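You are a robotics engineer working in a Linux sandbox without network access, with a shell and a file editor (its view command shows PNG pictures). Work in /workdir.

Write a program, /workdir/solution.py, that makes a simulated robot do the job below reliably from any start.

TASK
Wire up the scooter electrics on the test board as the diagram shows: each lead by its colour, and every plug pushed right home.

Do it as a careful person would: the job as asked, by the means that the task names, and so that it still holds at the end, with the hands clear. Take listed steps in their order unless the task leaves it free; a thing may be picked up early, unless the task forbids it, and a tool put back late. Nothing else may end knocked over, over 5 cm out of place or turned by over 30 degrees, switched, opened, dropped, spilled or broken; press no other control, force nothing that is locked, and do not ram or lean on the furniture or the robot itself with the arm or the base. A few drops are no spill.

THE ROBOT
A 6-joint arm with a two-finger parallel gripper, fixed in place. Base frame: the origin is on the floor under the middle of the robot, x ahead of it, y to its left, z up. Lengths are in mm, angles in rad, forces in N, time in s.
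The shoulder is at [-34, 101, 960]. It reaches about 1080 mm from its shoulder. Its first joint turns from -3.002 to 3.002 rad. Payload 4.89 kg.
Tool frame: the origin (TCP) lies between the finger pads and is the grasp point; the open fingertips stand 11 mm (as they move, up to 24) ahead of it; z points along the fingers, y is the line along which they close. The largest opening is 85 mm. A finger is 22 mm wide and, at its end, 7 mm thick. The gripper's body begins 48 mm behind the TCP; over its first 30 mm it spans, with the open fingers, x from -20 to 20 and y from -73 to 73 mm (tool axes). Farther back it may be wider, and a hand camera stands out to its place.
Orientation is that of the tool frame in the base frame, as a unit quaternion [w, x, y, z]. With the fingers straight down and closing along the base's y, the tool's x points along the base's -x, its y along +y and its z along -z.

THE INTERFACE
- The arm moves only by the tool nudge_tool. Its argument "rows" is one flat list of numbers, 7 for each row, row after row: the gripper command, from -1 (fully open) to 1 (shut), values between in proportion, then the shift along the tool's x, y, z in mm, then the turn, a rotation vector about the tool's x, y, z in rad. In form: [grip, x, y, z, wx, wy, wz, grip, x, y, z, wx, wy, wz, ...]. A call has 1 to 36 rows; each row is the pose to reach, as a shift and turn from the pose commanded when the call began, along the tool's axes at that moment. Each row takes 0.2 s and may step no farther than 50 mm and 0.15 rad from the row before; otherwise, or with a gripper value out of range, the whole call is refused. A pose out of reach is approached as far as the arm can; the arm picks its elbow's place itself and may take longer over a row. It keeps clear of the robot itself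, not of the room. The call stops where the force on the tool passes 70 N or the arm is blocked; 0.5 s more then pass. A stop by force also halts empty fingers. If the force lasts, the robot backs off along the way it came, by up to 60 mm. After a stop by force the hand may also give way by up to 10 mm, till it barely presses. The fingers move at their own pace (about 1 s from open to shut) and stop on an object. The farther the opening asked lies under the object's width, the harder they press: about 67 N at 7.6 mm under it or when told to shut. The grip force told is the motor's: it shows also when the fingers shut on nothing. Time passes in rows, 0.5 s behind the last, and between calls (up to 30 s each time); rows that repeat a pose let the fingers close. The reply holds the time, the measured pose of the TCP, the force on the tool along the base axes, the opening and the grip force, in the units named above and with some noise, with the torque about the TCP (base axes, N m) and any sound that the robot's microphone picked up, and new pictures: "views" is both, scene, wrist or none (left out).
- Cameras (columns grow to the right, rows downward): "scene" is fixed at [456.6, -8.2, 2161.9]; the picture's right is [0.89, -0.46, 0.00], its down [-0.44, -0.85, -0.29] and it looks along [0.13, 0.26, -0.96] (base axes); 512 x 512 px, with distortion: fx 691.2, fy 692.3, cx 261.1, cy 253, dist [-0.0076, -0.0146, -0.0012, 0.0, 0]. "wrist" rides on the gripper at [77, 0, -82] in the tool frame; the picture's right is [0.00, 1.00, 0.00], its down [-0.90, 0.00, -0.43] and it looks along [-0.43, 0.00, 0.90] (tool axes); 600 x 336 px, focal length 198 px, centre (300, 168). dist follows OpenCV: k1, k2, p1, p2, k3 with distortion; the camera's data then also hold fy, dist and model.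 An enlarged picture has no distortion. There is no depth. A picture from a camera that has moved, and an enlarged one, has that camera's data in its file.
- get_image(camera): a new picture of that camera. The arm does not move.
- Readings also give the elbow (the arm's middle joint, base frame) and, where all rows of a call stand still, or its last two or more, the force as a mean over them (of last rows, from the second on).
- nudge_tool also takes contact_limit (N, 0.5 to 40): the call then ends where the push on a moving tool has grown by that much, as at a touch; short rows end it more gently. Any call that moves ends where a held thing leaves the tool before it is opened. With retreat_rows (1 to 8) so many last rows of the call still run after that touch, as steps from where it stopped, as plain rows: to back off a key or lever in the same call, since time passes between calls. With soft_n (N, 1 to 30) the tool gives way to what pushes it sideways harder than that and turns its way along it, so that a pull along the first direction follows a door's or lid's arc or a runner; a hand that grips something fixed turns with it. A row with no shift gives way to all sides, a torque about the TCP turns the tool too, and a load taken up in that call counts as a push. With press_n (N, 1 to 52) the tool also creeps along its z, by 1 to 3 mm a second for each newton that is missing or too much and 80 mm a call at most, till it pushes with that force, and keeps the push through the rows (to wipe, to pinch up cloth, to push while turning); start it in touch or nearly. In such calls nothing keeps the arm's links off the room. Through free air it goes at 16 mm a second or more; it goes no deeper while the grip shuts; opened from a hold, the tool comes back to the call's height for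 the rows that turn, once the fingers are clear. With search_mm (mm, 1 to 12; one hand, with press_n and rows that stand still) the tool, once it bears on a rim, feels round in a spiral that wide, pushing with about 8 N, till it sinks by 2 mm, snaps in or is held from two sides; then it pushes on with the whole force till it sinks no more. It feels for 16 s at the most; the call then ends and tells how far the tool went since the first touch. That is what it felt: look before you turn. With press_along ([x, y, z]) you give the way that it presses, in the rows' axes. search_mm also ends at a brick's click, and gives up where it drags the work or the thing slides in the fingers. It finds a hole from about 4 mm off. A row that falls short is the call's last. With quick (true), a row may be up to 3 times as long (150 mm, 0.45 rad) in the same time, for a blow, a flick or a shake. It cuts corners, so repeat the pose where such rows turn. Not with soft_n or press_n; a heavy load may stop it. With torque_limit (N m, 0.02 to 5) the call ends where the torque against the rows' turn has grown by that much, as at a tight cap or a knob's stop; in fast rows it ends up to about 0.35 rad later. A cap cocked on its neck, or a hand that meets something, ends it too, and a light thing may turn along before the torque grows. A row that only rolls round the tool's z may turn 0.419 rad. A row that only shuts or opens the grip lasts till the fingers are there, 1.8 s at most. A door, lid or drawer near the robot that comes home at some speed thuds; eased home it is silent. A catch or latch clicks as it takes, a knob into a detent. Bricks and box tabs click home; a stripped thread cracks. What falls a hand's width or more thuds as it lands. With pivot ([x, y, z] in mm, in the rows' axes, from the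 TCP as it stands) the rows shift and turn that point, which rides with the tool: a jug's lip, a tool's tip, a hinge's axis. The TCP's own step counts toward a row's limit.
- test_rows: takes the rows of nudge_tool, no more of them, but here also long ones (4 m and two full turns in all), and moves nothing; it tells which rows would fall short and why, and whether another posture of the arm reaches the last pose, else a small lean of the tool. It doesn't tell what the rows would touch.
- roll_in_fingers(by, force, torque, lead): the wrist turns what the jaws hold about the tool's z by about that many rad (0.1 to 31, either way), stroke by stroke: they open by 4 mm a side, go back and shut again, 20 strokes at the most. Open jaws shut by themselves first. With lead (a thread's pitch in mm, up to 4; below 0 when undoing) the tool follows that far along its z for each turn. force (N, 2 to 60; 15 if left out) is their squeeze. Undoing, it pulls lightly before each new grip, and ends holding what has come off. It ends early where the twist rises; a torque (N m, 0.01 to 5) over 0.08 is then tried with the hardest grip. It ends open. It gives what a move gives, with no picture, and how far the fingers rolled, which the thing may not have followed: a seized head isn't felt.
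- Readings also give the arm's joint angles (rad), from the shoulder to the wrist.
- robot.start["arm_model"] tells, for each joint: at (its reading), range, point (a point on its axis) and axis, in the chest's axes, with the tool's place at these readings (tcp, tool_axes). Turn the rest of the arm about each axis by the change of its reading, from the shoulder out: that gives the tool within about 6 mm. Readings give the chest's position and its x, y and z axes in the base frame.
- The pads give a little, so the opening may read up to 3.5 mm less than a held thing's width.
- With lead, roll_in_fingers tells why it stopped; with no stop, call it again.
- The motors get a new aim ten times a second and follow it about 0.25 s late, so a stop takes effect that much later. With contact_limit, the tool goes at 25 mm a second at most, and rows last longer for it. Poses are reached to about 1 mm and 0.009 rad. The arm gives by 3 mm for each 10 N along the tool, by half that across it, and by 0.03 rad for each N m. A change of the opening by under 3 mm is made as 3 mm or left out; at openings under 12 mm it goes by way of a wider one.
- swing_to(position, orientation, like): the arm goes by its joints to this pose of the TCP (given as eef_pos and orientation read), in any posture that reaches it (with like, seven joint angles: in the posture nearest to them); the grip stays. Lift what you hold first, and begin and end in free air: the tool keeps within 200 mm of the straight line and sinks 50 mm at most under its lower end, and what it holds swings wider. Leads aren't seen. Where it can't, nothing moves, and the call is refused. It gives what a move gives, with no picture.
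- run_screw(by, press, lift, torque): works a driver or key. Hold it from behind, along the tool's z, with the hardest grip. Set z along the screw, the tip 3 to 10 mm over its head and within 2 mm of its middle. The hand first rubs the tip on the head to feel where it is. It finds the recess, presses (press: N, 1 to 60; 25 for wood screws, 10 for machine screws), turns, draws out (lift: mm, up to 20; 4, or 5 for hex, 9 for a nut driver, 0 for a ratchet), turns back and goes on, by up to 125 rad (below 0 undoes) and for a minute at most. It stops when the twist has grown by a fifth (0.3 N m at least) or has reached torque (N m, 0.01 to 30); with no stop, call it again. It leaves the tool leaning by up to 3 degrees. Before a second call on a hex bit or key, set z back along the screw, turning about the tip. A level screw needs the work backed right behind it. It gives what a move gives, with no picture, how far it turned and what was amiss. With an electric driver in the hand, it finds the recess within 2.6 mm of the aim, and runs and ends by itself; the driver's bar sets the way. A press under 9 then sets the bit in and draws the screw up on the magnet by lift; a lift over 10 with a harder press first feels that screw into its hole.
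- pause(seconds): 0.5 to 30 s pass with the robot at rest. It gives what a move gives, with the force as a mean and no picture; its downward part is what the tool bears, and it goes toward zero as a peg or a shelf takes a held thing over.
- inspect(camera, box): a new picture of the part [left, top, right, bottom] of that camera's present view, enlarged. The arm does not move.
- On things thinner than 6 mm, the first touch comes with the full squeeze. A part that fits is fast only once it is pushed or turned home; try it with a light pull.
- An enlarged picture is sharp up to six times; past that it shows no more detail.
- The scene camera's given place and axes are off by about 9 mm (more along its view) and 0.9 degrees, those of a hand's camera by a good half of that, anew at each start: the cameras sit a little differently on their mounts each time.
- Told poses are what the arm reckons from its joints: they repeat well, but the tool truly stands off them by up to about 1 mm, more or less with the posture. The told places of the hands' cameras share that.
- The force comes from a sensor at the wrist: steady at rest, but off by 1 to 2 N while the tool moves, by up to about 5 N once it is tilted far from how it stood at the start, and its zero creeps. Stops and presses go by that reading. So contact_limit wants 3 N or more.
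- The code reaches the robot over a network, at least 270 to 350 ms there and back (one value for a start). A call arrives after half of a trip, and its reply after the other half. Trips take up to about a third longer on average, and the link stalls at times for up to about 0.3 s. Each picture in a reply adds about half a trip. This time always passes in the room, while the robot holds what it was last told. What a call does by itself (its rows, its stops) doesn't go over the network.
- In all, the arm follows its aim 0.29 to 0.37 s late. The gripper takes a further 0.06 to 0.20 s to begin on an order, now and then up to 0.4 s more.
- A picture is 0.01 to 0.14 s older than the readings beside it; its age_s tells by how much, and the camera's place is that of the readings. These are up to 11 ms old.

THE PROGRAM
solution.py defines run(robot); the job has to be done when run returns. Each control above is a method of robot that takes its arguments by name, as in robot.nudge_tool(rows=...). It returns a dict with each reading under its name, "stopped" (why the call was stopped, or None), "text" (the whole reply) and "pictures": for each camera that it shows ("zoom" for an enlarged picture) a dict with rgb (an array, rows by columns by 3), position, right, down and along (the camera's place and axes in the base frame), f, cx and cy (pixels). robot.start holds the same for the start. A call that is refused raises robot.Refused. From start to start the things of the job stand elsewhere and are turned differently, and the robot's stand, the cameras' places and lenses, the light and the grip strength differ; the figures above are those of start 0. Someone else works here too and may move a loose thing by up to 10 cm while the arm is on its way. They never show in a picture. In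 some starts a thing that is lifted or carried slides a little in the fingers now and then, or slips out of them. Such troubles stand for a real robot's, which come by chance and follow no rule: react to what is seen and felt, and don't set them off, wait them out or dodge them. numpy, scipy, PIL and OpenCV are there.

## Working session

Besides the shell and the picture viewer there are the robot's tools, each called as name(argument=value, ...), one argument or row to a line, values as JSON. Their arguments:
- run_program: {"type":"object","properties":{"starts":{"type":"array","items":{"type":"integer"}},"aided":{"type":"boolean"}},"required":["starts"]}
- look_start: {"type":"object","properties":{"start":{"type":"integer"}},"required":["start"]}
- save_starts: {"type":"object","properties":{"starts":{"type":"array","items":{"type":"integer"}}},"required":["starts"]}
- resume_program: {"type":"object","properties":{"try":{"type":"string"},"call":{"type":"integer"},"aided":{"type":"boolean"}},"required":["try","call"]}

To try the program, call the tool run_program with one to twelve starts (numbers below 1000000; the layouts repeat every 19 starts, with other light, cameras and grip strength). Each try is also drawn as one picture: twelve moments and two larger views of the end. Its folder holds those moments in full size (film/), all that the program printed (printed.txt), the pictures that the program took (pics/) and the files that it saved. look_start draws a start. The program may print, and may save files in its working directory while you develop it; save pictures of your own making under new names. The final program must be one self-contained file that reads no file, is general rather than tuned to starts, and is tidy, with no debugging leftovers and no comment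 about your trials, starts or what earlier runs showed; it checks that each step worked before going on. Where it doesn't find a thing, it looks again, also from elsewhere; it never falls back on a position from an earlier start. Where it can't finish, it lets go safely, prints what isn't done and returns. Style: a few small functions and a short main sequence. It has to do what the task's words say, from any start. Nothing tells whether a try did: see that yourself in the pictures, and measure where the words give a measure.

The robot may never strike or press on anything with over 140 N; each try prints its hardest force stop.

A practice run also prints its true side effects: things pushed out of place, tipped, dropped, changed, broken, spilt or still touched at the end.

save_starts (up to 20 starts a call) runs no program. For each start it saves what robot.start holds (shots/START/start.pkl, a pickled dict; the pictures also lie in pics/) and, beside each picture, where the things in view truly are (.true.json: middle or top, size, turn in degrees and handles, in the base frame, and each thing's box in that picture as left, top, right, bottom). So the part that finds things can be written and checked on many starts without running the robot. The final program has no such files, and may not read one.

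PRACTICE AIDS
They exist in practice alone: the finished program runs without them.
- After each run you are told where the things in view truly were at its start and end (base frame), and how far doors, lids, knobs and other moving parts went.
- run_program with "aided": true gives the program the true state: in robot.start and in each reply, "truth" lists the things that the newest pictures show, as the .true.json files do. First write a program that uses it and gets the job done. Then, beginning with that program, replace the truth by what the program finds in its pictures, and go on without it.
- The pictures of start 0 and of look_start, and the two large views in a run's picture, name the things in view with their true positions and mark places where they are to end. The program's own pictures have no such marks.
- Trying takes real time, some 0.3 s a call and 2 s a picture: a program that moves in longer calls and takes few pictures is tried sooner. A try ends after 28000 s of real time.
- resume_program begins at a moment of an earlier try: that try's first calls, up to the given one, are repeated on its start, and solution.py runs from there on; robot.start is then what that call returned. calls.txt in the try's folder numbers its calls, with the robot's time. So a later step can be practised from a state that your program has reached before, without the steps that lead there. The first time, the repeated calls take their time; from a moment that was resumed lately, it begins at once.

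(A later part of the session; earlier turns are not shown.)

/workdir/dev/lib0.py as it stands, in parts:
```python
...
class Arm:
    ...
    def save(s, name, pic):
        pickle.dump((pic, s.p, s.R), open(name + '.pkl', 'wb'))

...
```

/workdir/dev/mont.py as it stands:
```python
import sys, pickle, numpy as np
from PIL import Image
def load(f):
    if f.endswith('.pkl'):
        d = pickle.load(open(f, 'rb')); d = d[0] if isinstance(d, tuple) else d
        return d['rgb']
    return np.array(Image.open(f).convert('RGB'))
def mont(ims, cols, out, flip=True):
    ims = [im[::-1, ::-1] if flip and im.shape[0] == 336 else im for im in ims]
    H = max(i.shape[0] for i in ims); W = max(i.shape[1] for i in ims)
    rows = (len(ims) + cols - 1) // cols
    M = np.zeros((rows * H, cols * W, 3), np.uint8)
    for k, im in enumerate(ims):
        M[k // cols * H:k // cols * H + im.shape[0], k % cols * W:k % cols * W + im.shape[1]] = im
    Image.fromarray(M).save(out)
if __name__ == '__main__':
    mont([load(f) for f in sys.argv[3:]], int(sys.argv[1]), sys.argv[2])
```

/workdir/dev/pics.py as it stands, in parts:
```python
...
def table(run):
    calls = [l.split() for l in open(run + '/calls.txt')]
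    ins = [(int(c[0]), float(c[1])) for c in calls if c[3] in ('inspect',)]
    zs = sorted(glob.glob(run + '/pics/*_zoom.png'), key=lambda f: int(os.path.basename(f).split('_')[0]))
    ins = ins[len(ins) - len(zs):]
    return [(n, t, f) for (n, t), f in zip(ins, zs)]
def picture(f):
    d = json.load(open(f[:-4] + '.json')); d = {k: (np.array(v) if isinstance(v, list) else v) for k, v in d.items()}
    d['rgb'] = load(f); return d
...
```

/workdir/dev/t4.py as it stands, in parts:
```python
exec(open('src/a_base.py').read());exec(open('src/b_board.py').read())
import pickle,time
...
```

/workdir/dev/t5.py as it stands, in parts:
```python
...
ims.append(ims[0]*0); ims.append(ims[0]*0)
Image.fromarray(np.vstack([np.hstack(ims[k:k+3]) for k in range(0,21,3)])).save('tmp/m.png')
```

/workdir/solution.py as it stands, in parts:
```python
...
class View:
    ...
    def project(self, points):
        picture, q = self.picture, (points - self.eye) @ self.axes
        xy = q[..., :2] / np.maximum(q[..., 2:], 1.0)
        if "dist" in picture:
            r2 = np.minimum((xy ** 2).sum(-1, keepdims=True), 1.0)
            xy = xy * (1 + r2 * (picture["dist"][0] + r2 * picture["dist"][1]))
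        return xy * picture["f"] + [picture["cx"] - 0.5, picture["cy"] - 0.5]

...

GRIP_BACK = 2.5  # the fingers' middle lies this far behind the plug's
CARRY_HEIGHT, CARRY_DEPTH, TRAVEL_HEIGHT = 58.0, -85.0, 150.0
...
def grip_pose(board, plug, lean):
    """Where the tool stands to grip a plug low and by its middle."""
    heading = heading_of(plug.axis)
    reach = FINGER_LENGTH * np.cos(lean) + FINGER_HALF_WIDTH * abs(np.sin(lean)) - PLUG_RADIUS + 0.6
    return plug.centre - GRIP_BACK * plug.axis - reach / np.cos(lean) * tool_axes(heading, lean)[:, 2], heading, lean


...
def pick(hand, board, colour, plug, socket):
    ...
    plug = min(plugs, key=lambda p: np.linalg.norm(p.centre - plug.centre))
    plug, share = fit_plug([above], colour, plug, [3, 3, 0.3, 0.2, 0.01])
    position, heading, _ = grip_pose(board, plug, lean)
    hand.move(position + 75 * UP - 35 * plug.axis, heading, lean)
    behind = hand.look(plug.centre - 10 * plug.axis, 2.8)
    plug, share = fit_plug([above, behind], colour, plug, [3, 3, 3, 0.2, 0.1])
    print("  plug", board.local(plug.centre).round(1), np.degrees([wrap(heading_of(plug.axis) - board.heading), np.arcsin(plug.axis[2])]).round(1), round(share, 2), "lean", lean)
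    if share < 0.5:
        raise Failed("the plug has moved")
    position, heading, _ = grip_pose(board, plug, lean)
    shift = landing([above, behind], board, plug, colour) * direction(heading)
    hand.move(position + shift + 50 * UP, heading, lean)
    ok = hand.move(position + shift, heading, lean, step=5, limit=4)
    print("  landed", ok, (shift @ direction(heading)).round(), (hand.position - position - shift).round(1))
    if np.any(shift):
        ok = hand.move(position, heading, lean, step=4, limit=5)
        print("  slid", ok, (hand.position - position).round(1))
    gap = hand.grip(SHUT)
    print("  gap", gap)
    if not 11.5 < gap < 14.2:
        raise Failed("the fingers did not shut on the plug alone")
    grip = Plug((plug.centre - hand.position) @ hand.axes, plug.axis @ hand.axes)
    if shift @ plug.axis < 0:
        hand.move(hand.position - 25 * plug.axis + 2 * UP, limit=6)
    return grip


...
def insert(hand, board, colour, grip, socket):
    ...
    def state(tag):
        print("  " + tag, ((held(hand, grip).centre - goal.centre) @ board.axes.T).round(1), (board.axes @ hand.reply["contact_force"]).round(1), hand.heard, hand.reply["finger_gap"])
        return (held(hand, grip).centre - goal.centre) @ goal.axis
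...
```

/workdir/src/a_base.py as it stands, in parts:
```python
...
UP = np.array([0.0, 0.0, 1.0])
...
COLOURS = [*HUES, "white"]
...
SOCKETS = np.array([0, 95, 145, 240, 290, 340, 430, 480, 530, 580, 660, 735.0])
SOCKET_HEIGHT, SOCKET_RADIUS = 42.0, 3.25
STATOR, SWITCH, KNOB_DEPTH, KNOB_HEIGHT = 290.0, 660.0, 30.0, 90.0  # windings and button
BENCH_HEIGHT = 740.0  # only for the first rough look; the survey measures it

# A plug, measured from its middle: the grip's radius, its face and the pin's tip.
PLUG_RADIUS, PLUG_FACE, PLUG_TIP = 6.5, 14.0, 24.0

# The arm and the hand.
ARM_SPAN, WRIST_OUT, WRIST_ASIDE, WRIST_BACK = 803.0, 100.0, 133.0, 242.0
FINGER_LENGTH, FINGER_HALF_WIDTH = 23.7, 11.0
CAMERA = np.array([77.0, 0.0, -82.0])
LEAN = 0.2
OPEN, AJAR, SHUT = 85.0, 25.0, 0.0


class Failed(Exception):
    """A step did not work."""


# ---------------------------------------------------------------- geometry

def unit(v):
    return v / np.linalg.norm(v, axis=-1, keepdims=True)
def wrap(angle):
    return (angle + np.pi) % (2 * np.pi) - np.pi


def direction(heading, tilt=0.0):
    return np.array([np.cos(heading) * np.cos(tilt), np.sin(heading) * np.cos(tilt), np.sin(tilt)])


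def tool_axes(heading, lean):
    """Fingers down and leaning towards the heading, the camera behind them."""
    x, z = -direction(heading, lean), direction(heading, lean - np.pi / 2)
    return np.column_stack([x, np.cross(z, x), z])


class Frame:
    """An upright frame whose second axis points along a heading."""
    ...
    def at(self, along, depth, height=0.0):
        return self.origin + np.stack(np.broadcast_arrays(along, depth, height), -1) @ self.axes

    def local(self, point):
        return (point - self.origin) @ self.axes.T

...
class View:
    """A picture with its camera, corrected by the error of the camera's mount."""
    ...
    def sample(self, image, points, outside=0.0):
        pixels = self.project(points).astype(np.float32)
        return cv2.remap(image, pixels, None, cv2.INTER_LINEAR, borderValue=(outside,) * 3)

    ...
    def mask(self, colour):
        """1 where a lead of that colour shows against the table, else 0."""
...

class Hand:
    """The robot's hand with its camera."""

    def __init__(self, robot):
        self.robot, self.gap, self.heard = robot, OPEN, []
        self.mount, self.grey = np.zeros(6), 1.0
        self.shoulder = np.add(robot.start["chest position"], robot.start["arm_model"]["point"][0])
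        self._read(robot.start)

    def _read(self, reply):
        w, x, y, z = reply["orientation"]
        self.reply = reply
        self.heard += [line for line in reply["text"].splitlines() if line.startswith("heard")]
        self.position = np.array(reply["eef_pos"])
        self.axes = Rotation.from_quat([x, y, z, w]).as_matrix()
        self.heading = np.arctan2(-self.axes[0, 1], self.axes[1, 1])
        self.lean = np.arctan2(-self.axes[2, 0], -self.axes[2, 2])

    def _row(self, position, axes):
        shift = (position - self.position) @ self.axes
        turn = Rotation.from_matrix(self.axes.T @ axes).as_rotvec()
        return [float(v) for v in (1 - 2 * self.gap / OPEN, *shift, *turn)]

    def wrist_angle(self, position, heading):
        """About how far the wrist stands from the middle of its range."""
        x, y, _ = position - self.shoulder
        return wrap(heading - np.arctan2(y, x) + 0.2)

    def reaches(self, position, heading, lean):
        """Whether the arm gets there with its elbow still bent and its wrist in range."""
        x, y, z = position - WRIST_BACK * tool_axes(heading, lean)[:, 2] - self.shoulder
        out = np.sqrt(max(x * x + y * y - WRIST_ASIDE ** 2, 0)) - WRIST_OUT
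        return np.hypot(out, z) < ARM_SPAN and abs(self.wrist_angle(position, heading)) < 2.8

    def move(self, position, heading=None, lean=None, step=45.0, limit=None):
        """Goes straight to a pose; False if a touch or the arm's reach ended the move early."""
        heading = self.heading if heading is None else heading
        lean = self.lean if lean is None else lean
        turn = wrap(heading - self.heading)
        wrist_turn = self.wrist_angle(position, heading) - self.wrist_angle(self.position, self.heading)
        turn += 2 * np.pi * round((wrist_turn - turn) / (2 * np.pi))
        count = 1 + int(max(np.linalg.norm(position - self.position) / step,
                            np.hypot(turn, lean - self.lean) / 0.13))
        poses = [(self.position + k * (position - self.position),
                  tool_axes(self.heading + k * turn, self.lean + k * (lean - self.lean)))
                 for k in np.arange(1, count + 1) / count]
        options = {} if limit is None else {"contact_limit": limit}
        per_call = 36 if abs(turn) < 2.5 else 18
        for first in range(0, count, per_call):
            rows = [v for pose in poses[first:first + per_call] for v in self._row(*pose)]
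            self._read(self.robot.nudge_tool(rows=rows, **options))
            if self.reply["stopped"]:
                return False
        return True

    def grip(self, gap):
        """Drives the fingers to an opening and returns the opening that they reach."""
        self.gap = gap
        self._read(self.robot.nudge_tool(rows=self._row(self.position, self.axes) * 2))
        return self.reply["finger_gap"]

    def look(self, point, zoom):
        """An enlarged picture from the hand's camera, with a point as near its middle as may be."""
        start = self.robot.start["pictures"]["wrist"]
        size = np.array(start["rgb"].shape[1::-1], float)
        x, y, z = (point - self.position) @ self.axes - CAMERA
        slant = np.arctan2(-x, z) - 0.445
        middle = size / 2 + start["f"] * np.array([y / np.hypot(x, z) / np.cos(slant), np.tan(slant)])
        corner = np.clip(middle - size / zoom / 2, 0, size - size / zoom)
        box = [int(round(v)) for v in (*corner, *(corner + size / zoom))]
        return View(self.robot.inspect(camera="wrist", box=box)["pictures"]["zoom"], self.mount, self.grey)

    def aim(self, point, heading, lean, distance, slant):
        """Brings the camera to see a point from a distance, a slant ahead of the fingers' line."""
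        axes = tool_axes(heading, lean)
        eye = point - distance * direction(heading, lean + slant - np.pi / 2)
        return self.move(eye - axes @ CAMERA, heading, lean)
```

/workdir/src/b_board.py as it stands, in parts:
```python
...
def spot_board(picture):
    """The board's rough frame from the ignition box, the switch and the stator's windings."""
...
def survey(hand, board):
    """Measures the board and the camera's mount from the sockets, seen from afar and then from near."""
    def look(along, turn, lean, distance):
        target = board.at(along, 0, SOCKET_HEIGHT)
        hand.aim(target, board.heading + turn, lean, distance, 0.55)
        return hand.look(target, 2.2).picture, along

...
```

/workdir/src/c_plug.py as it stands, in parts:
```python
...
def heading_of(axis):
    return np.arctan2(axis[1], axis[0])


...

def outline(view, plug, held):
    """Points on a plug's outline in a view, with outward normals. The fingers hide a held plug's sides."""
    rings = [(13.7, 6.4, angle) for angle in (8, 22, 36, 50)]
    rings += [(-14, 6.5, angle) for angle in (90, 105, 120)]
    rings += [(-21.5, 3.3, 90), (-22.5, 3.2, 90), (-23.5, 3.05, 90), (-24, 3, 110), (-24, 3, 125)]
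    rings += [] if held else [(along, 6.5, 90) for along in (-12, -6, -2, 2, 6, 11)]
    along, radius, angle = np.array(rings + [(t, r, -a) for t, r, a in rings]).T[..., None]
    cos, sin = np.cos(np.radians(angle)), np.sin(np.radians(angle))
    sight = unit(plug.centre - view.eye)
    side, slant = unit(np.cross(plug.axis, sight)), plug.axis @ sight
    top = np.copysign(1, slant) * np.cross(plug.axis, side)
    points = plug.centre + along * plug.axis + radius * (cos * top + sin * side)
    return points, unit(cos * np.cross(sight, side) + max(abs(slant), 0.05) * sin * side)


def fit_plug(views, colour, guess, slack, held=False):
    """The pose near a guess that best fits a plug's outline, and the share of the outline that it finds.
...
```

```bash
cd /workdir && cp -r src src_v1 && python3 - <<'E'
import re
s=open('src/a_base.py').read()
a=s.index('class Hand:')
s=s[:a]+'''class Hand:
    """The robot's hand with its camera."""

    def __init__(self, robot):
        self.robot, self.gap, self.heard = robot, OPEN, ""
        self.mount, self.grey = np.zeros(6), 1.0
        self.shoulder = np.add(robot.start["chest position"], robot.start["arm_model"]["point"][0])
        self._read(robot.start)

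    def _read(self, reply):
        w, x, y, z = reply["orientation"]
        self.reply = reply
        self.heard += "".join(line for line in reply["text"].splitlines() if line.startswith("heard"))
        self.position = np.array(reply["eef_pos"])
        self.axes = Rotation.from_quat([x, y, z, w]).as_matrix()
        self.heading = np.arctan2(-self.axes[0, 1], self.axes[1, 1])
        self.lean = np.arctan2(-self.axes[2, 0], -self.axes[2, 2])

    def _row(self, pose):
        shift = (pose.position - self.position) @ self.axes
        turn = Rotation.from_matrix(self.axes.T @ tool_axes(pose.heading, pose.lean)).as_rotvec()
        return [float(v) for v in (1 - 2 * self.gap / OPEN, *shift, *turn)]

    def _stay(self, count, **options):
        self._read(self.robot.nudge_tool(rows=[1 - 2 * self.gap / OPEN, 0, 0, 0, 0, 0, 0] * count, **options))

    def shifted(self, shift=0.0):
        return Pose(self.position + shift, self.heading, self.lean)

    def wrist_angle(self, pose):
        """About how far the wrist stands from the middle of its range."""
        return wrap(pose.heading - heading_of(pose.position - self.shoulder) + 0.2)

    def reaches(self, pose):
        """Whether the arm gets there with its elbow still bent."""
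        x, y, z = pose.position - WRIST_BACK * tool_axes(pose.heading, pose.lean)[:, 2] - self.shoulder
        return np.hypot(np.sqrt(max(x * x + y * y - WRIST_ASIDE ** 2, 0)) - WRIST_OUT, z) < ARM_SPAN

    def move(self, *poses, step=45.0, limit=None):
        """Goes straight from pose to pose; False if a touch, a slip or the arm's reach ended the move."""
        path = [self.shifted()]
        for pose in poses:
            last = path[-1]
            turn = wrap(pose.heading - last.heading)
            turn += 2 * np.pi * round((self.wrist_angle(pose) - self.wrist_angle(last) - turn) / (2 * np.pi))
            shift, tip = pose.position - last.position, pose.lean - last.lean
            count = 1 + int(max(np.linalg.norm(shift) / step, np.hypot(turn, tip) / 0.13))
            path += [Pose(last.position + k * shift, last.heading + k * turn, last.lean + k * tip)
                     for k in np.arange(1, count + 1) / count]
        options = {} if limit is None else {"contact_limit": limit}
        per_call = 36 if np.ptp([pose.heading for pose in path]) < 2.5 else 18
        for first in range(1, len(path), per_call):
            rows = [v for pose in path[first:first + per_call] for v in self._row(pose)]
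            self._read(self.robot.nudge_tool(rows=rows, **options))
            if self.reply["stopped"]:
                log("    stop", self.reply["stopped"][:90])
                return False
        return True

    def grip(self, gap):
        """Drives the fingers to an opening and returns the opening that they reach."""
        self.gap = gap
        self._stay(2)
        return self.reply["finger_gap"]

    def feel_for_hole(self, way):
        self._stay(3, press_n=10, search_mm=4, press_along=[float(v) for v in way @ self.axes])

    def ease_off(self, way):
        """Takes back a push along a way, so that the hand stays put when it lets go."""
        push = -way @ self.reply["contact_force"]
        if push > 3:
            self.move(self.shifted(-GIVE * push * way), step=3)

    def look(self, point, zoom):
        """An enlarged picture from the hand's camera, with a point as near its middle as may be."""
        start = self.robot.start["pictures"]["wrist"]
        size = np.array(start["rgb"].shape[1::-1], float)
        x, y, z = (point - self.position) @ self.axes - CAMERA
        slant = np.arctan2(-x, z) - CAMERA_SLANT
        middle = size / 2 + start["f"] * np.array([y / np.hypot(x, z) / np.cos(slant), np.tan(slant)])
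        corner = np.clip(middle - size / zoom / 2, 0, size - size / zoom)
        box = [int(round(v)) for v in (*corner, *(corner + size / zoom))]
        return View(self.robot.inspect(camera="wrist", box=box)["pictures"]["zoom"], self.mount, self.grey)

    def vantage(self, point, heading, lean, distance, slant):
        """The pose that sees a point from a distance, a slant ahead of the fingers' line.

        It leans more than asked where the arm would not reach."""
        for lean in lean + np.arange(0, 0.6, 0.05):
            eye = point - distance * direction(heading, lean + slant - np.pi / 2)
            pose = Pose(eye - tool_axes(heading, lean) @ CAMERA, heading, lean)
            if self.reaches(pose):
                break
        return pose
'''
s=s.replace('''CAMERA = np.array([77.0, 0.0, -82.0])
LEAN = 0.2
OPEN, AJAR, SHUT = 85.0, 25.0, 0.0
''','''CAMERA, CAMERA_SLANT = np.array([77.0, 0.0, -82.0]), 0.445
HAND_CORNERS = np.array([(x, side * y, z) for side in (-1, 1) for x, y, z in (
    (-11, 20, 24), (11, 20, 24), (-11, 30, 0), (11, 30, 0), (-20, 68, -45), (20, 68, -45), (100, 48, -60))])
LEAN, WRIST_RANGE, GIVE = 0.2, 2.75, 0.3  # GIVE is in mm for each N
OPEN, AJAR, SHUT = 85.0, 25.0, 0.0

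Pose = namedtuple("Pose", "position heading lean")
Plug = namedtuple("Plug", "centre axis")
''')
s=s.replace('''def tool_axes(''','''def heading_of(v):
    return np.arctan2(v[1], v[0])


def tool_axes(''',1)
s=s.replace('''class Failed(Exception):
    """A step did not work."""
''','''class Failed(Exception):
    """A step did not work."""


class Awkward(Failed):
    """A lead has to be laid elsewhere before its plug can be taken."""
''')
open('src/a_base.py','w').write(s)

s=open('src/b_board.py').read()
s=s.replace("hand.aim(target, board.heading + turn, lean, distance, 0.55)","hand.move(hand.vantage(target, board.heading + turn, lean, distance, 0.55))")
s=re.sub(r'        print\("survey".*\n','        log("survey", len(spots), len(sightings), frame.origin.round(1), round(frame.heading, 4), hand.mount[:3].round(1), misses.max().round(1))\n',s)
open('src/b_board.py','w').write(s)

s=open('src/c_plug.py').read()
a=s.index('def outline(')
s='''

# ---------------------------------------------------------------- seeing leads

# Patterns of (weight, from, to along the thing, from, to beside its axis).
PLUG_PATTERN = ((1.0, -13, 13, 0, 5), (0.3, -27, -17, 0, 2.5), (-0.4, 19, 28, 0, 6),
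                (-0.5, -14, 14, 11, 15), (-0.2, -28, -20, 6.5, 10))
CORD_PATTERN = ((1.0, -10, 10, 0, 1.5), (-6.0, -14, 14, 5.5, 21))
FINGER_PATTERN = ((1.0, -15, 15, 0, 21),)


def match(mask, pattern, turns, step):
    """How well a mask seen from above fits a pattern, for each turn and place."""
    x, y = np.meshgrid(*[np.arange(-33, 33.1, step)] * 2)
    scores = []
    for turn in turns:
        along, aside = x * np.cos(turn) + y * np.sin(turn), np.abs(y * np.cos(turn) - x * np.sin(turn))
        areas = [(weight, (along >= a) & (along <= b) & (aside >= c) & (aside <= d)) for weight, a, b, c, d in pattern]
        scores.append(cv2.filter2D(mask, -1, sum(weight * area / area.sum() for weight, area in areas)))
    return np.array(scores)


def table_grid(board, middle, half_width, half_depth, height, step):
    along, depth, _ = board.local(middle)
    return Frame(board.at(along, depth, height), board.heading).grid(half_width, half_depth, step)


def others(view, colour):
    """1 where a lead of another colour shows."""
    return np.max([view.mask(other) for other in COLOURS if other != colour], 0)


def spot_plugs(view, colour, board, middle, half_width, half_depth, step=1.5):
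    """The plugs of a colour that lie on the table around a point, the clearest first."""
    grid = table_grid(board, middle, half_width, half_depth, PLUG_RADIUS, step)
    depth, turns = board.local(grid)[..., 1], np.radians(np.arange(0, 360, 10))
    scores = match(view.sample(view.mask(colour), grid) * (depth < 0), PLUG_PATTERN, turns, step)
    best, plugs = scores.max(0), []
    while best.max() > 0.8:
        row, column = np.unravel_index(best.argmax(), best.shape)
        plug = Plug(grid[row, column], direction(board.heading - np.pi / 2 + turns[scores[:, row, column].argmax()]))
        offset = grid - plug.centre
        best[(np.abs(offset @ plug.axis) < 32) & (np.abs(np.cross(offset, plug.axis)[..., 2]) < 11)] = 0
        plugs += [plug] if depth[row, column] < -16 else []
    return plugs


def spot_cord(view, colour, board, middle, half_width, half_depth, step=1.5):
    """Points of a cord with room for a finger on each side, its headings there and how clear they are."""
    grid = table_grid(board, middle, half_width, half_depth, CORD_RADIUS, step)
    turns = np.radians(np.arange(0, 180, 10))
    scores = match(view.sample(view.mask(colour), grid), CORD_PATTERN, turns, step)
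    scores -= 6 * match(view.sample(others(view, colour), grid), FINGER_PATTERN, turns, step)
    best = scores.max(0)
    found = (best > 0.4) & (best == ndimage.maximum_filter(best, 3)) & (board.local(grid)[..., 1] < -30)
    return grid[found], board.heading - np.pi / 2 + turns[scores.argmax(0)[found]], best[found]


'''+s[a:]
open('src/c_plug.py','w').write(s.rstrip()+'\n')
s=open('src/a_base.py').read()
s=s.replace("PLUG_RADIUS, PLUG_FACE, PLUG_TIP = 6.5, 14.0, 24.0\n","PLUG_RADIUS, PLUG_FACE, PLUG_TIP = 6.5, 14.0, 24.0\nCORD_RADIUS, CORD_LENGTH = 1.75, 295.0\n")
s=s.replace("BENCH_HEIGHT = 740.0  # only for the first rough look; the survey measures it\n","BENCH_HEIGHT = 740.0  # only for the first rough look; the survey measures it\nBENCH_FRONT = -260.0\n")
open('src/a_base.py','w').write(s)
E
cat > src/d_work.py <<'E'


# ---------------------------------------------------------------- planning

Job = namedtuple("Job", "hand board wiring seated")
GRIP_BACK = 2.5  # the fingers' middle lies this far behind the plug's
CARRY_HEIGHT, CARRY_DEPTH, TRAVEL_HEIGHT = 58.0, -85.0, 170.0
LOOP_DEPTH = -160.0  # a plugged-in lead hangs out this far
SNAG = 7.0  # a pull that means a cord is caught


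def home(board, socket):
    return Plug(board.at(SOCKETS[socket], -PLUG_FACE, SOCKET_HEIGHT), direction(board.heading))


def open_sockets(job, colour):
    return [socket for socket in job.wiring[colour] if socket not in job.seated]


def span_middle(job, colour):
    return SOCKETS[list(job.wiring[colour])].mean()


def grip_pose(plug, lean):
    """Where the tool stands to grip a plug low and by its middle."""
    heading = heading_of(plug.axis)
    reach = FINGER_LENGTH + (FINGER_HALF_WIDTH * np.sin(lean) - PLUG_RADIUS + 0.6) / np.cos(lean)
    return Pose(plug.centre - GRIP_BACK * plug.axis - reach * tool_axes(heading, lean)[:, 2], heading, lean)


def fits(job, pose):
    """Whether the arm can take a pose, with the hand clear of the board."""
    along, depth, height = job.board.local(pose.position + HAND_CORNERS @ tool_axes(*pose[1:]).T).T
    hits = (along > -75) & (along < 795) & (depth > np.where(height < 15, -13, -3)) & (height < 140)
    return not hits.any() and job.hand.reaches(pose) and abs(job.hand.wrist_angle(pose)) < WRIST_RANGE


def lean_for(job, plug, socket):
    """The least lean with which the hand can both take a plug and set it in a socket, or None."""
    return next((lean for lean in np.arange(LEAN, 0.52, 0.05) if fits(job, grip_pose(plug, lean))
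                 and job.hand.reaches(grip_pose(home(job.board, socket), lean))), None)


def under_loop(job, colour, point):
    """Whether a point lies where another lead hangs from its sockets."""
    along, depth, _ = job.board.local(point)
    return any(depth > LOOP_DEPTH and SOCKETS[min(ends)] - 20 < along < SOCKETS[max(ends)] + 20
               for other, ends in job.wiring.items() if other != colour and job.seated.issuperset(ends))


def next_end(job, colour, plugs):
    """The plug to take and its socket: the end that leads on the way, so that the cord stays untwisted."""
    sockets = open_sockets(job, colour)
    plugs = sorted(plugs, key=lambda plug: job.board.local(plug.centre)[0])
    side = -1 if SOCKETS[sockets].mean() > np.mean([job.board.local(plug.centre)[0] for plug in plugs]) else 0
    return plugs[side], sockets[side]


def free_spot(job, colour, views, lag=0.0):
    """A pose on clear table for a lead's loose plugs, laid down by a hand that is a lag behind them."""
    board, sockets = job.board, open_sockets(job, colour)
    anchors = [home(board, socket).centre for socket in job.wiring[colour] if socket not in sockets]
    masks = [others(view, colour) for view in views]
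    width = 30 if anchors else 85
    patch = np.stack(np.meshgrid(np.arange(-45, 36, 3.0), np.arange(-width, width + 1, 3.0)), -1)

    def cost(plug):
        heading, grasp = heading_of(plug.axis), plug.centre - lag * plug.axis
        points = plug.centre + patch @ [plug.axis, np.cross(UP, plug.axis)]
        clutter = np.min([view.sample(mask, points, 0.3) for view, mask in zip(views, masks)], 0).mean()
        way = np.linalg.norm(plug.centre - board.at(SOCKETS[sockets].mean(), -110))
        taut = sum(np.linalg.norm(grasp - anchor) + 25 * abs(wrap(heading_of(grasp - anchor) - heading)) + lag
                   > CORD_LENGTH - 10 for anchor in anchors)
        covered = not anchors and any(under_loop(job, colour, point) for point in points[[12, -13], 15])
        edges = [Plug(plug.centre + side * (width - 30) * np.cross(UP, plug.axis), plug.axis) for side in (-1, 1)]
        unfit = any(lean_for(job, edge, sockets[0]) is None for edge in edges)
        return 30 * clutter + way / 400 + 0.1 * abs(wrap(heading - board.heading)) + covered + 10 * (taut + unfit)

    middle = SOCKETS[sockets].mean()
    spots = [Plug(board.at(along, depth, PLUG_RADIUS), direction(board.heading + turn))
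             for along in np.arange(max(middle - 300, -160), middle + 300, 20)
             for depth in ((-80, -110, -140, -170, -200) if anchors else (-100, -125))
             for turn in ((-1.5, -0.75, 0, 0.75, 1.5) if anchors else (0,))]
    spot = min(spots, key=cost)
    log("  spot", show(board, spot), round(cost(spot), 2))
    return spot


# ---------------------------------------------------------------- looking for leads

def fly_to(job, pose):
    """Goes to a pose high over the table, first rising clear of the board."""
    hand = job.hand
    lift = TRAVEL_HEIGHT - job.board.local(hand.position)[2]
    hand.move(*([hand.shifted(lift * UP)] if lift > 5 else []), pose)


def overview(job, along):
    target = job.board.at(along, -160)
    fly_to(job, job.hand.vantage(target, job.board.heading, 0.1, 330, 0.2))
    return job.hand.look(target, 1.5)


def find_plugs(job, colour):
    """Looks along the table until it has seen a lead's loose plugs: the views, best first, and the plugs."""
    wanted, views, best = len(open_sockets(job, colour)), [], []
    for along in sorted((40, 200, 370, 540, 700), key=lambda along: abs(along - span_middle(job, colour))):
        view = overview(job, along)
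        plugs = spot_plugs(view, colour, job.board, job.board.at(along, -150), 330, 160)[:wanted]
        views.insert(0 if len(plugs) > len(best) else len(views), view)
        best = max(best, plugs, key=len)
        if len(best) == wanted:
            break
    return views, best


def look_down(job, point, heading):
    fly_to(job, job.hand.vantage(point, heading, 0.0, 270, 0.05))
    return job.hand.look(point, 2.5)


def crowding(view, colour, plug):
    """The share of the fingers' way down to a plug that cords take up."""
    along, aside, up = np.meshgrid(np.arange(-17, 10, 1.0), np.arange(-20, 20.1, 1.0), (-3, 12, 27))
    points = np.stack([along - 0.2 * up, aside, up], -1) @ [plug.axis, np.cross(UP, plug.axis), UP] + plug.centre
    points, beside = points.reshape(41, -1, 3), np.abs(aside.reshape(41, -1)) > 11
    return (view.sample(others(view, colour), points) + beside * view.sample(view.mask(colour), points)).mean()


def examine(job, colour, plug, lean, tolerance):
    """Measures a loose plug from above and from behind, and makes sure that the fingers have room."""
    hand = job.hand
    above = look_down(job, plug.centre, heading_of(plug.axis))
    plugs = spot_plugs(above, colour, job.board, plug.centre, 60, 60, 1.0)
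    if not plugs:
        raise Failed("the plug is not where it was seen")
    plug = min(plugs, key=lambda seen: np.linalg.norm(seen.centre - plug.centre))
    plug, _ = fit_plug([above], colour, plug, [3, 3, 0.3, 0.2, 0.01])
    log("  crowding", round(100 * float(crowding(above, colour, plug)), 1))
    if crowding(above, colour, plug) > tolerance:
        raise Awkward("a cord is in the fingers' way")
    pose = grip_pose(plug, lean)
    hand.move(pose._replace(position=pose.position + 75 * UP - 35 * plug.axis))
    behind = hand.look(plug.centre - 10 * plug.axis, 2.8)
    plug, share = fit_plug([above, behind], colour, plug, [3, 3, 3, 0.2, 0.1])
    log("  plug", show(job.board, plug), round(share, 2), "lean", round(lean, 2))
    if share < 0.65:
        raise Failed("the plug has moved")
    return plug


# ---------------------------------------------------------------- handling

def come_down(job, pose):
    """Lowers the open fingers gently on to something that lies on the table, and shuts them."""
    hand = job.hand
    hand.move(pose._replace(position=pose.position + 45 * UP))
    hand.move(pose, step=5, limit=5)
    log("  down", (job.board.axes @ (hand.position - pose.position)).round(1))
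    if np.linalg.norm(hand.position - pose.position) > 4.5:
        raise Awkward("the fingers met something on their way down")
    return hand.grip(SHUT)


def pick(job, plug, lean):
    """Grips a plug and returns its pose in the tool's frame."""
    hand = job.hand
    sunk = max(PLUG_RADIUS - job.board.local(plug.centre)[2], 0)
    plug = Plug(plug.centre + sunk * UP, direction(heading_of(plug.axis)))
    gap = come_down(job, grip_pose(plug, lean))
    log("  gap", gap)
    if not 11.5 < gap < 14:
        raise (Awkward if gap >= 14 else Failed)("the fingers did not shut on the plug alone")
    return Plug((plug.centre - hand.position) @ hand.axes, plug.axis @ hand.axes)


def held(hand, grip):
    return Plug(hand.position + hand.axes @ grip.centre, hand.axes @ grip.axis)


def holding(grip, centre, heading):
    """The pose in which a held plug lies level with its middle at a point."""
    x, y, z = grip.axis
    heading, lean = heading - np.arcsin(y), np.arctan2(z, -x)
    return Pose(centre - tool_axes(heading, lean) @ grip.centre, heading, lean)


def still_holds(hand):
    if hand.reply["finger_gap"] < 11:
        raise Failed("the plug slipped out of the fingers")


def set_down(job, grip, spot):
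    """Lays the held plug on the table."""
    heading = heading_of(spot.axis)
    job.hand.move(holding(grip, spot.centre + (CARRY_HEIGHT - PLUG_RADIUS) * UP, heading), step=20, limit=2 * SNAG)
    job.hand.move(job.hand.shifted((PLUG_RADIUS - job.board.local(held(job.hand, grip).centre)[2]) * UP), step=5, limit=5)


def carry(job, grip, socket):
    """Brings the held plug in line with a socket; where its cord catches, lays it back."""
    hand, board, start = job.hand, job.board, held(job.hand, grip)
    along, depth, _ = board.local(start.centre)
    goal = home(board, socket)
    free = hand.move(holding(grip, board.at(along, min(depth, -45), CARRY_HEIGHT), heading_of(start.axis)),
                     holding(grip, board.at(SOCKETS[socket], CARRY_DEPTH, CARRY_HEIGHT), board.heading),
                     holding(grip, goal.centre - 22 * goal.axis, board.heading), step=20, limit=SNAG)
    still_holds(hand)
    if not free:
        set_down(job, grip, start)
        raise Awkward("the cord caught on something")


def check_grip(job, colour, grip, socket):
    """Measures how the plug sits in the fingers; None if it cannot be put in like that."""
    hand, plug = job.hand, held(job.hand, grip)
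    view = hand.look(plug.centre, 4.5)
    guesses = [Plug(plug.centre, direction(heading_of(plug.axis), tilt)) for tilt in (0, -0.2, 0.2)]
    seen, share = max((fit_plug([view], colour, guess, [1.5, 1.5, 1.5, 0.03, 0.08], held=True) for guess in guesses),
                      key=lambda fit: fit[1])
    log("  in hand", Frame(plug.centre, heading_of(plug.axis)).local(seen.centre).round(1), show(job.board, seen)[3:], round(share, 2))
    grip = Plug((seen.centre - hand.position) @ hand.axes, seen.axis @ hand.axes)
    pose = holding(grip, home(job.board, socket).centre, job.board.heading)
    return grip if share > 0.65 and 0.1 < pose.lean < 0.6 else None


def push_home(job, grip, socket):
    """Sets the pin in gently, then pushes ever harder till the plug snaps home."""
    hand, goal = job.hand, home(job.board, socket)

    def short():
        log("   at", (job.board.axes @ (held(hand, grip).centre - goal.centre)).round(1), (job.board.axes @ hand.reply["contact_force"]).round(1), hand.heard, hand.reply["finger_gap"])
        return (goal.centre - held(hand, grip).centre) @ goal.axis

    hand.heard = ""
    if short() > 9:
        hand.move(holding(grip, goal.centre - 14 * goal.axis, job.board.heading), step=4)
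        hand.move(holding(grip, goal.centre - 4 * goal.axis, job.board.heading), step=1.5, limit=12)
    if short() > 8.7:
        hand.feel_for_hole(goal.axis)
        hand.ease_off(goal.axis)
    for force in (28, 40, 52):
        still_holds(hand)
        if short() > 8.7:
            break
        hand.move(hand.shifted((max(short(), 0) + GIVE * force + 1) * goal.axis), step=1.5,
                  limit=force if force <= 40 else None)
        hand.ease_off(goal.axis)
        if "snap" in hand.heard:
            log("  snapped at", force, round(short(), 1))
            return True
    return short() < 0.5


def let_go(job):
    hand = job.hand
    if hand.gap == SHUT:
        hand.grip(AJAR)
    if job.board.local(hand.position)[2] < 100:
        back = -hand.axes[:, 2]
        hand.move(hand.shifted(15 * back), hand.shifted(40 * back), hand.shifted(85 * back), step=25)


def plug_in(job, colour, views, plugs, attempt):
    """Takes one of a lead's loose plugs and pushes it home."""
    if not plugs:
        raise Awkward("no loose plug is in view")
    if attempt == 0 and len(open_sockets(job, colour)) == 2 and any(under_loop(job, colour, plug.centre) for plug in plugs):
        raise Awkward("the lead lies under another")
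    plug, socket = next_end(job, colour, plugs)
    lean = lean_for(job, plug, socket)
    if lean is None:
        raise Awkward("the hand cannot get at the plug")
    first_grip = pick(job, examine(job, colour, plug, lean, 0.02 * (1 + attempt)), lean)
    carry(job, first_grip, socket)
    grip = check_grip(job, colour, first_grip, socket)
    if grip is None or not push_home(job, grip, socket):
        still_holds(job.hand)
        job.hand.move(job.hand.shifted(-35 * direction(job.board.heading)), step=5)
        set_down(job, first_grip, free_spot(job, colour, views))
        raise Failed("the plug did not go in")
    job.seated.add(socket)


def choose_hold(job, colour, view, plugs, middle, half_width, half_depth):
    """Where to take a cord: by its middle, or close behind the plug if its other end is plugged in."""
    points, headings, clearness = spot_cord(view, colour, job.board, middle, half_width, half_depth)
    nearest = np.min([np.linalg.norm(points - plug.centre, axis=1) for plug in plugs], 0) if plugs else 0
    wanted = 200 if len(open_sockets(job, colour)) == 2 else 45
    overhang = np.maximum(BENCH_FRONT + 5 - job.board.local(points)[:, 1], 0)
    for k in np.argsort(np.abs(nearest - wanted) + 60 * (1 - clearness) + 5 * overhang):
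        for heading in sorted(headings[k] + np.array([0, np.pi]), key=lambda h: abs(wrap(h - job.board.heading))):
            for lean in (0.0, 0.25):
                tips = points[k] + (0.5 - CORD_RADIUS + FINGER_HALF_WIDTH * np.sin(lean)) * UP
                pose = Pose(tips - FINGER_LENGTH * tool_axes(heading, lean)[:, 2], heading, lean)
                if fits(job, pose):
                    return points[k], pose
    raise Failed("the cord is nowhere free to take")


def tow(job, colour, views, plugs):
    """Lifts a lead by its cord until its loose plugs hang free, and trails them on to clear table."""
    hand, board = job.hand, job.board
    point, pose = choose_hold(job, colour, views[0], plugs, board.at(board.local(views[0].eye)[0], -170), 330, 180)
    point, pose = choose_hold(job, colour, look_down(job, point, pose.heading), plugs, point, 30, 30)
    ahead = np.mean([plug.centre for plug in plugs], 0) - point if plugs else 150 * direction(board.heading)
    lag = np.linalg.norm(ahead)
    spot = free_spot(job, colour, views, lag)
    longest = max([np.linalg.norm(plug.centre - point) for plug in plugs], default=lag) + 40
    heading = pose.heading + wrap(heading_of(spot.axis) - heading_of(ahead))
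    low = spot.centre + (pose.position - point)[2] * UP + 30 * spot.axis
    arc = [Pose(low - (lag + 30) * np.sin(angle) * spot.axis + (longest - 15) * np.cos(angle) * UP, heading, pose.lean)
           for angle in np.linspace(0, np.pi / 2, 7)]
    log("  tow", board.local(point).round(), "lag", round(lag), "longest", round(longest), "turn", round(heading - pose.heading, 2))
    gap = come_down(job, pose)
    log("  gap", gap)
    if not hand.move(hand.shifted((longest + 15) * UP), step=20, limit=SNAG):
        hand.move(pose, step=20, limit=SNAG)
        raise Failed("the cord caught on something")
    hand.move(arc[0]._replace(position=arc[0].position + 30 * UP), step=25)
    hand.move(*arc, step=20)


def wire(job, colour):
    """Plugs in both ends of a lead, trying again after each trouble."""
    attempt = 0
    while open_sockets(job, colour) and attempt < 6:
        views, plugs = find_plugs(job, colour)
        log(colour, open_sockets(job, colour), [show(job.board, plug)[[0, 1, 3]].round() for plug in plugs], "t", job.hand.reply["t"])
        try:
            try:
                plug_in(job, colour, views, plugs, attempt)
                attempt = -1
            except Awkward as trouble:
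                log("  AWKWARD", trouble)
                touched = job.board.local(job.hand.position)[2] < 100
                let_go(job)
                tow(job, colour, *(find_plugs(job, colour) if touched else (views, plugs)))
        except Failed as trouble:
            log("  FAILED", trouble)
        let_go(job)
        attempt += 1


def check_sockets(job):
    """Looks at each socket and returns how the plugs that are in one stand."""
    found = {}
    for group in np.arange(len(SOCKETS)).reshape(-1, 3):
        target = job.board.at(SOCKETS[group[[0, -1]]].mean(), -PLUG_FACE, SOCKET_HEIGHT)
        fly_to(job, job.hand.vantage(target, job.board.heading, 0.1, 230, 0.15))
        for socket in group:
            colour = next(colour for colour, ends in job.wiring.items() if socket in ends)
            goal = home(job.board, socket)
            plug, share = fit_plug([job.hand.look(goal.centre, 4)], colour, goal, [2, 2, 0.3, 0.05, 0.03])
            log(" socket", socket, (job.board.axes @ (plug.centre - goal.centre)).round(1), show(job.board, plug)[3:], round(share, 2))
    return found


WIRING = {"white": (0, 2), "yellow": (1, 4), "red": (3, 6), "blue": (5, 8), "green": (7, 10), "purple": (9, 11)}


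def run(robot):
    hand = Hand(robot)
    board = survey(hand, spot_board(robot.start["pictures"]["scene"]))
    job = Job(hand, board, WIRING, set())
    hand.gap = AJAR
    view = overview(job, 200)
    hand.grey = np.median(view.sample(view.picture["rgb"], table_grid(board, board.at(200, -130), 250, 100, 0, 4)).reshape(-1, 3), 0)
    for colour in sorted(job.wiring, key=lambda colour: abs(span_middle(job, colour) - SOCKETS[-1] / 2)):
        wire(job, colour)
    check_sockets(job)
    overview(job, 370)
    print("seated", sorted(job.seated), hand.reply["t"])
E
cat > dev/debug.py <<'E'


def log(*a):
    print(*[str(v).replace("array", "").replace("\n", "") for v in a])


def show(board, plug):
    return np.r_[board.local(plug.centre), np.degrees([wrap(heading_of(plug.axis) - board.heading), np.arcsin(plug.axis[2])])].round(1)


np.set_printoptions(suppress=True)
E
cat > build.sh <<'E'
#!/bin/sh
cd /workdir
if [ "$1" = final ]; then cat src/*.py | grep -v '^ *log(' > solution.py; else cat src/*.py dev/debug.py $1 > solution.py; fi
python3 -c "import solution"
E
chmod +x build.sh; ./build.sh
```

```text
(no output)
```

```bash
cd /workdir && cat > dev/off.py <<'E'
import sys, pickle, time, re, numpy as np, cv2
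sys.path.insert(0,'.'); sys.path.insert(0,'dev')
from solution import *
import pics
from PIL import Image
class R:
    def __init__(s,n): s.start=pickle.load(open(f'shots/{n%19}/start.pkl','rb'))
def setup(run, n, origin, heading, mount, greycall):
    hand=Hand(R(n)); hand.mount=np.array(mount,float); board=Frame(origin,heading)
    T={c:f for c,t,f in pics.table(run)}
    def view(c): return View(pics.picture(T[c]),hand.mount,hand.grey)
    v=view(greycall); al=board.local(v.eye)[0]
    hand.grey=np.median(v.sample(v.picture["rgb"], table_grid(board, board.at(al, -130), 250, 100, 0, 4)).reshape(-1, 3), 0)
    return Job(hand,board,WIRING,set()),view
def dot(im,v,p,c,r=2):
    x,y=v.project(p); cv2.circle(im,(int(round(x)),int(round(y))),r,c,-1)
E
cat > dev/t6.py <<'E'
from off import *
job,view=setup('runs/010_start1',1,[482.8,487.8,740.1],0.785,[-5.07,-2.67,-.62,-.001,0,.001],22)
out=[]
for call,colour,seated in ((344,'purple',{0,1,2,3,4,5,6,7,8,10}),(167,'white',{0,1,3,4,6}),(22,'white',set())):
    job.seated.clear(); job.seated.update(seated); v=view(call); b=job.board; al=b.local(v.eye)[0]
    t=time.time(); plugs=spot_plugs(v,colour,b,b.at(al,-150),330,160)[:len(open_sockets(job,colour))]; print([show(b,p) for p in plugs],time.time()-t)
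    im=v.picture['rgb'].copy(); t=time.time()
    P,H,C=spot_cord(v,colour,b,b.at(al,-170),330,180); print(len(P),C.round(2),time.time()-t)
    for p in P: dot(im,v,p,(0,255,255),1)
    point,pose=choose_hold(job,colour,v,plugs,b.at(al,-170),330,180); dot(im,v,point,(255,0,0),4)
    lag=np.linalg.norm(np.mean([p.centre for p in plugs],0)-point); t=time.time()
    spot=free_spot(job,colour,[v],lag); print(lag,time.time()-t); dot(im,v,spot.centre,(0,255,0),5); dot(im,v,spot.centre-lag*spot.axis,(0,128,0),3)
    out.append(np.hstack([im[::-1,::-1],np.repeat((255*others(v,colour)).astype(np.uint8)[::-1,::-1,None],3,2)]))
Image.fromarray(np.vstack(out)).save('tmp/m.png')
E
python3 dev/t6.py
```

```text
[array([402.3, -79. ,   6.5,  10. ,   0. ]), array([472.8, -67. ,   6.5,  10. ,   0. ])] 0.2800099849700928
34 [0.93 0.93 0.94 0.94 0.94 0.95 0.94 0.93 0.97 0.97 0.98 0.97 0.97 0.97
 0.97 0.97 0.94 0.97 0.95 0.99 0.92 0.98 0.97 0.91 0.72 0.85 0.66 0.85
 0.72 0.86 0.94 0.96 0.61 0.61] 0.29889965057373047
  spot [ 737.5 -100.     6.5    0.     0. ] 0.63
148.90894869013079 0.0748286247253418
[array([279.7, -74.5,   6.5, -60. ,   0. ])] 0.24890756607055664
30 [0.85 0.95 0.96 0.97 0.98 0.94 0.97 0.95 0.96 0.96 0.96 0.97 0.99 0.97
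 0.93 0.86 0.83 0.94 0.93 0.94 0.89 0.94 0.94 0.92 0.95 0.98 0.99 0.99
 0.99 0.97] 0.2926211357116699
  spot [  85.  -140.     6.5  -85.9    0. ] 0.32
92.76347610994324 0.4246387481689453
[array([273.6, -56.5,   6.5, -10. ,   0. ]), array([344.1, -74.5,   6.5, -10. ,   0. ])] 0.2470097541809082
60 [0.9  0.88 0.86 0.84 0.84 0.86 0.86 0.91 0.91 0.85 0.9  0.84 0.9  0.82
 0.85 0.77 0.88 0.87 0.58 0.89 0.91 0.91 0.41 0.92 0.92 0.91 0.89 0.75
 0.88 0.81 0.89 0.85 0.86 0.87 0.87 0.87 0.88 0.87 0.86 0.92 0.85 0.88
 0.84 0.88 0.85 0.85 0.85 0.86 0.88 0.86 0.83 0.85 0.92 0.85 0.87 0.9
 0.84 0.87 0.82 0.85] 0.28618431091308594
  spot [ -80.  -100.     6.5    0.     0. ] 0.38
154.0239429439462 0.0548858642578125
```

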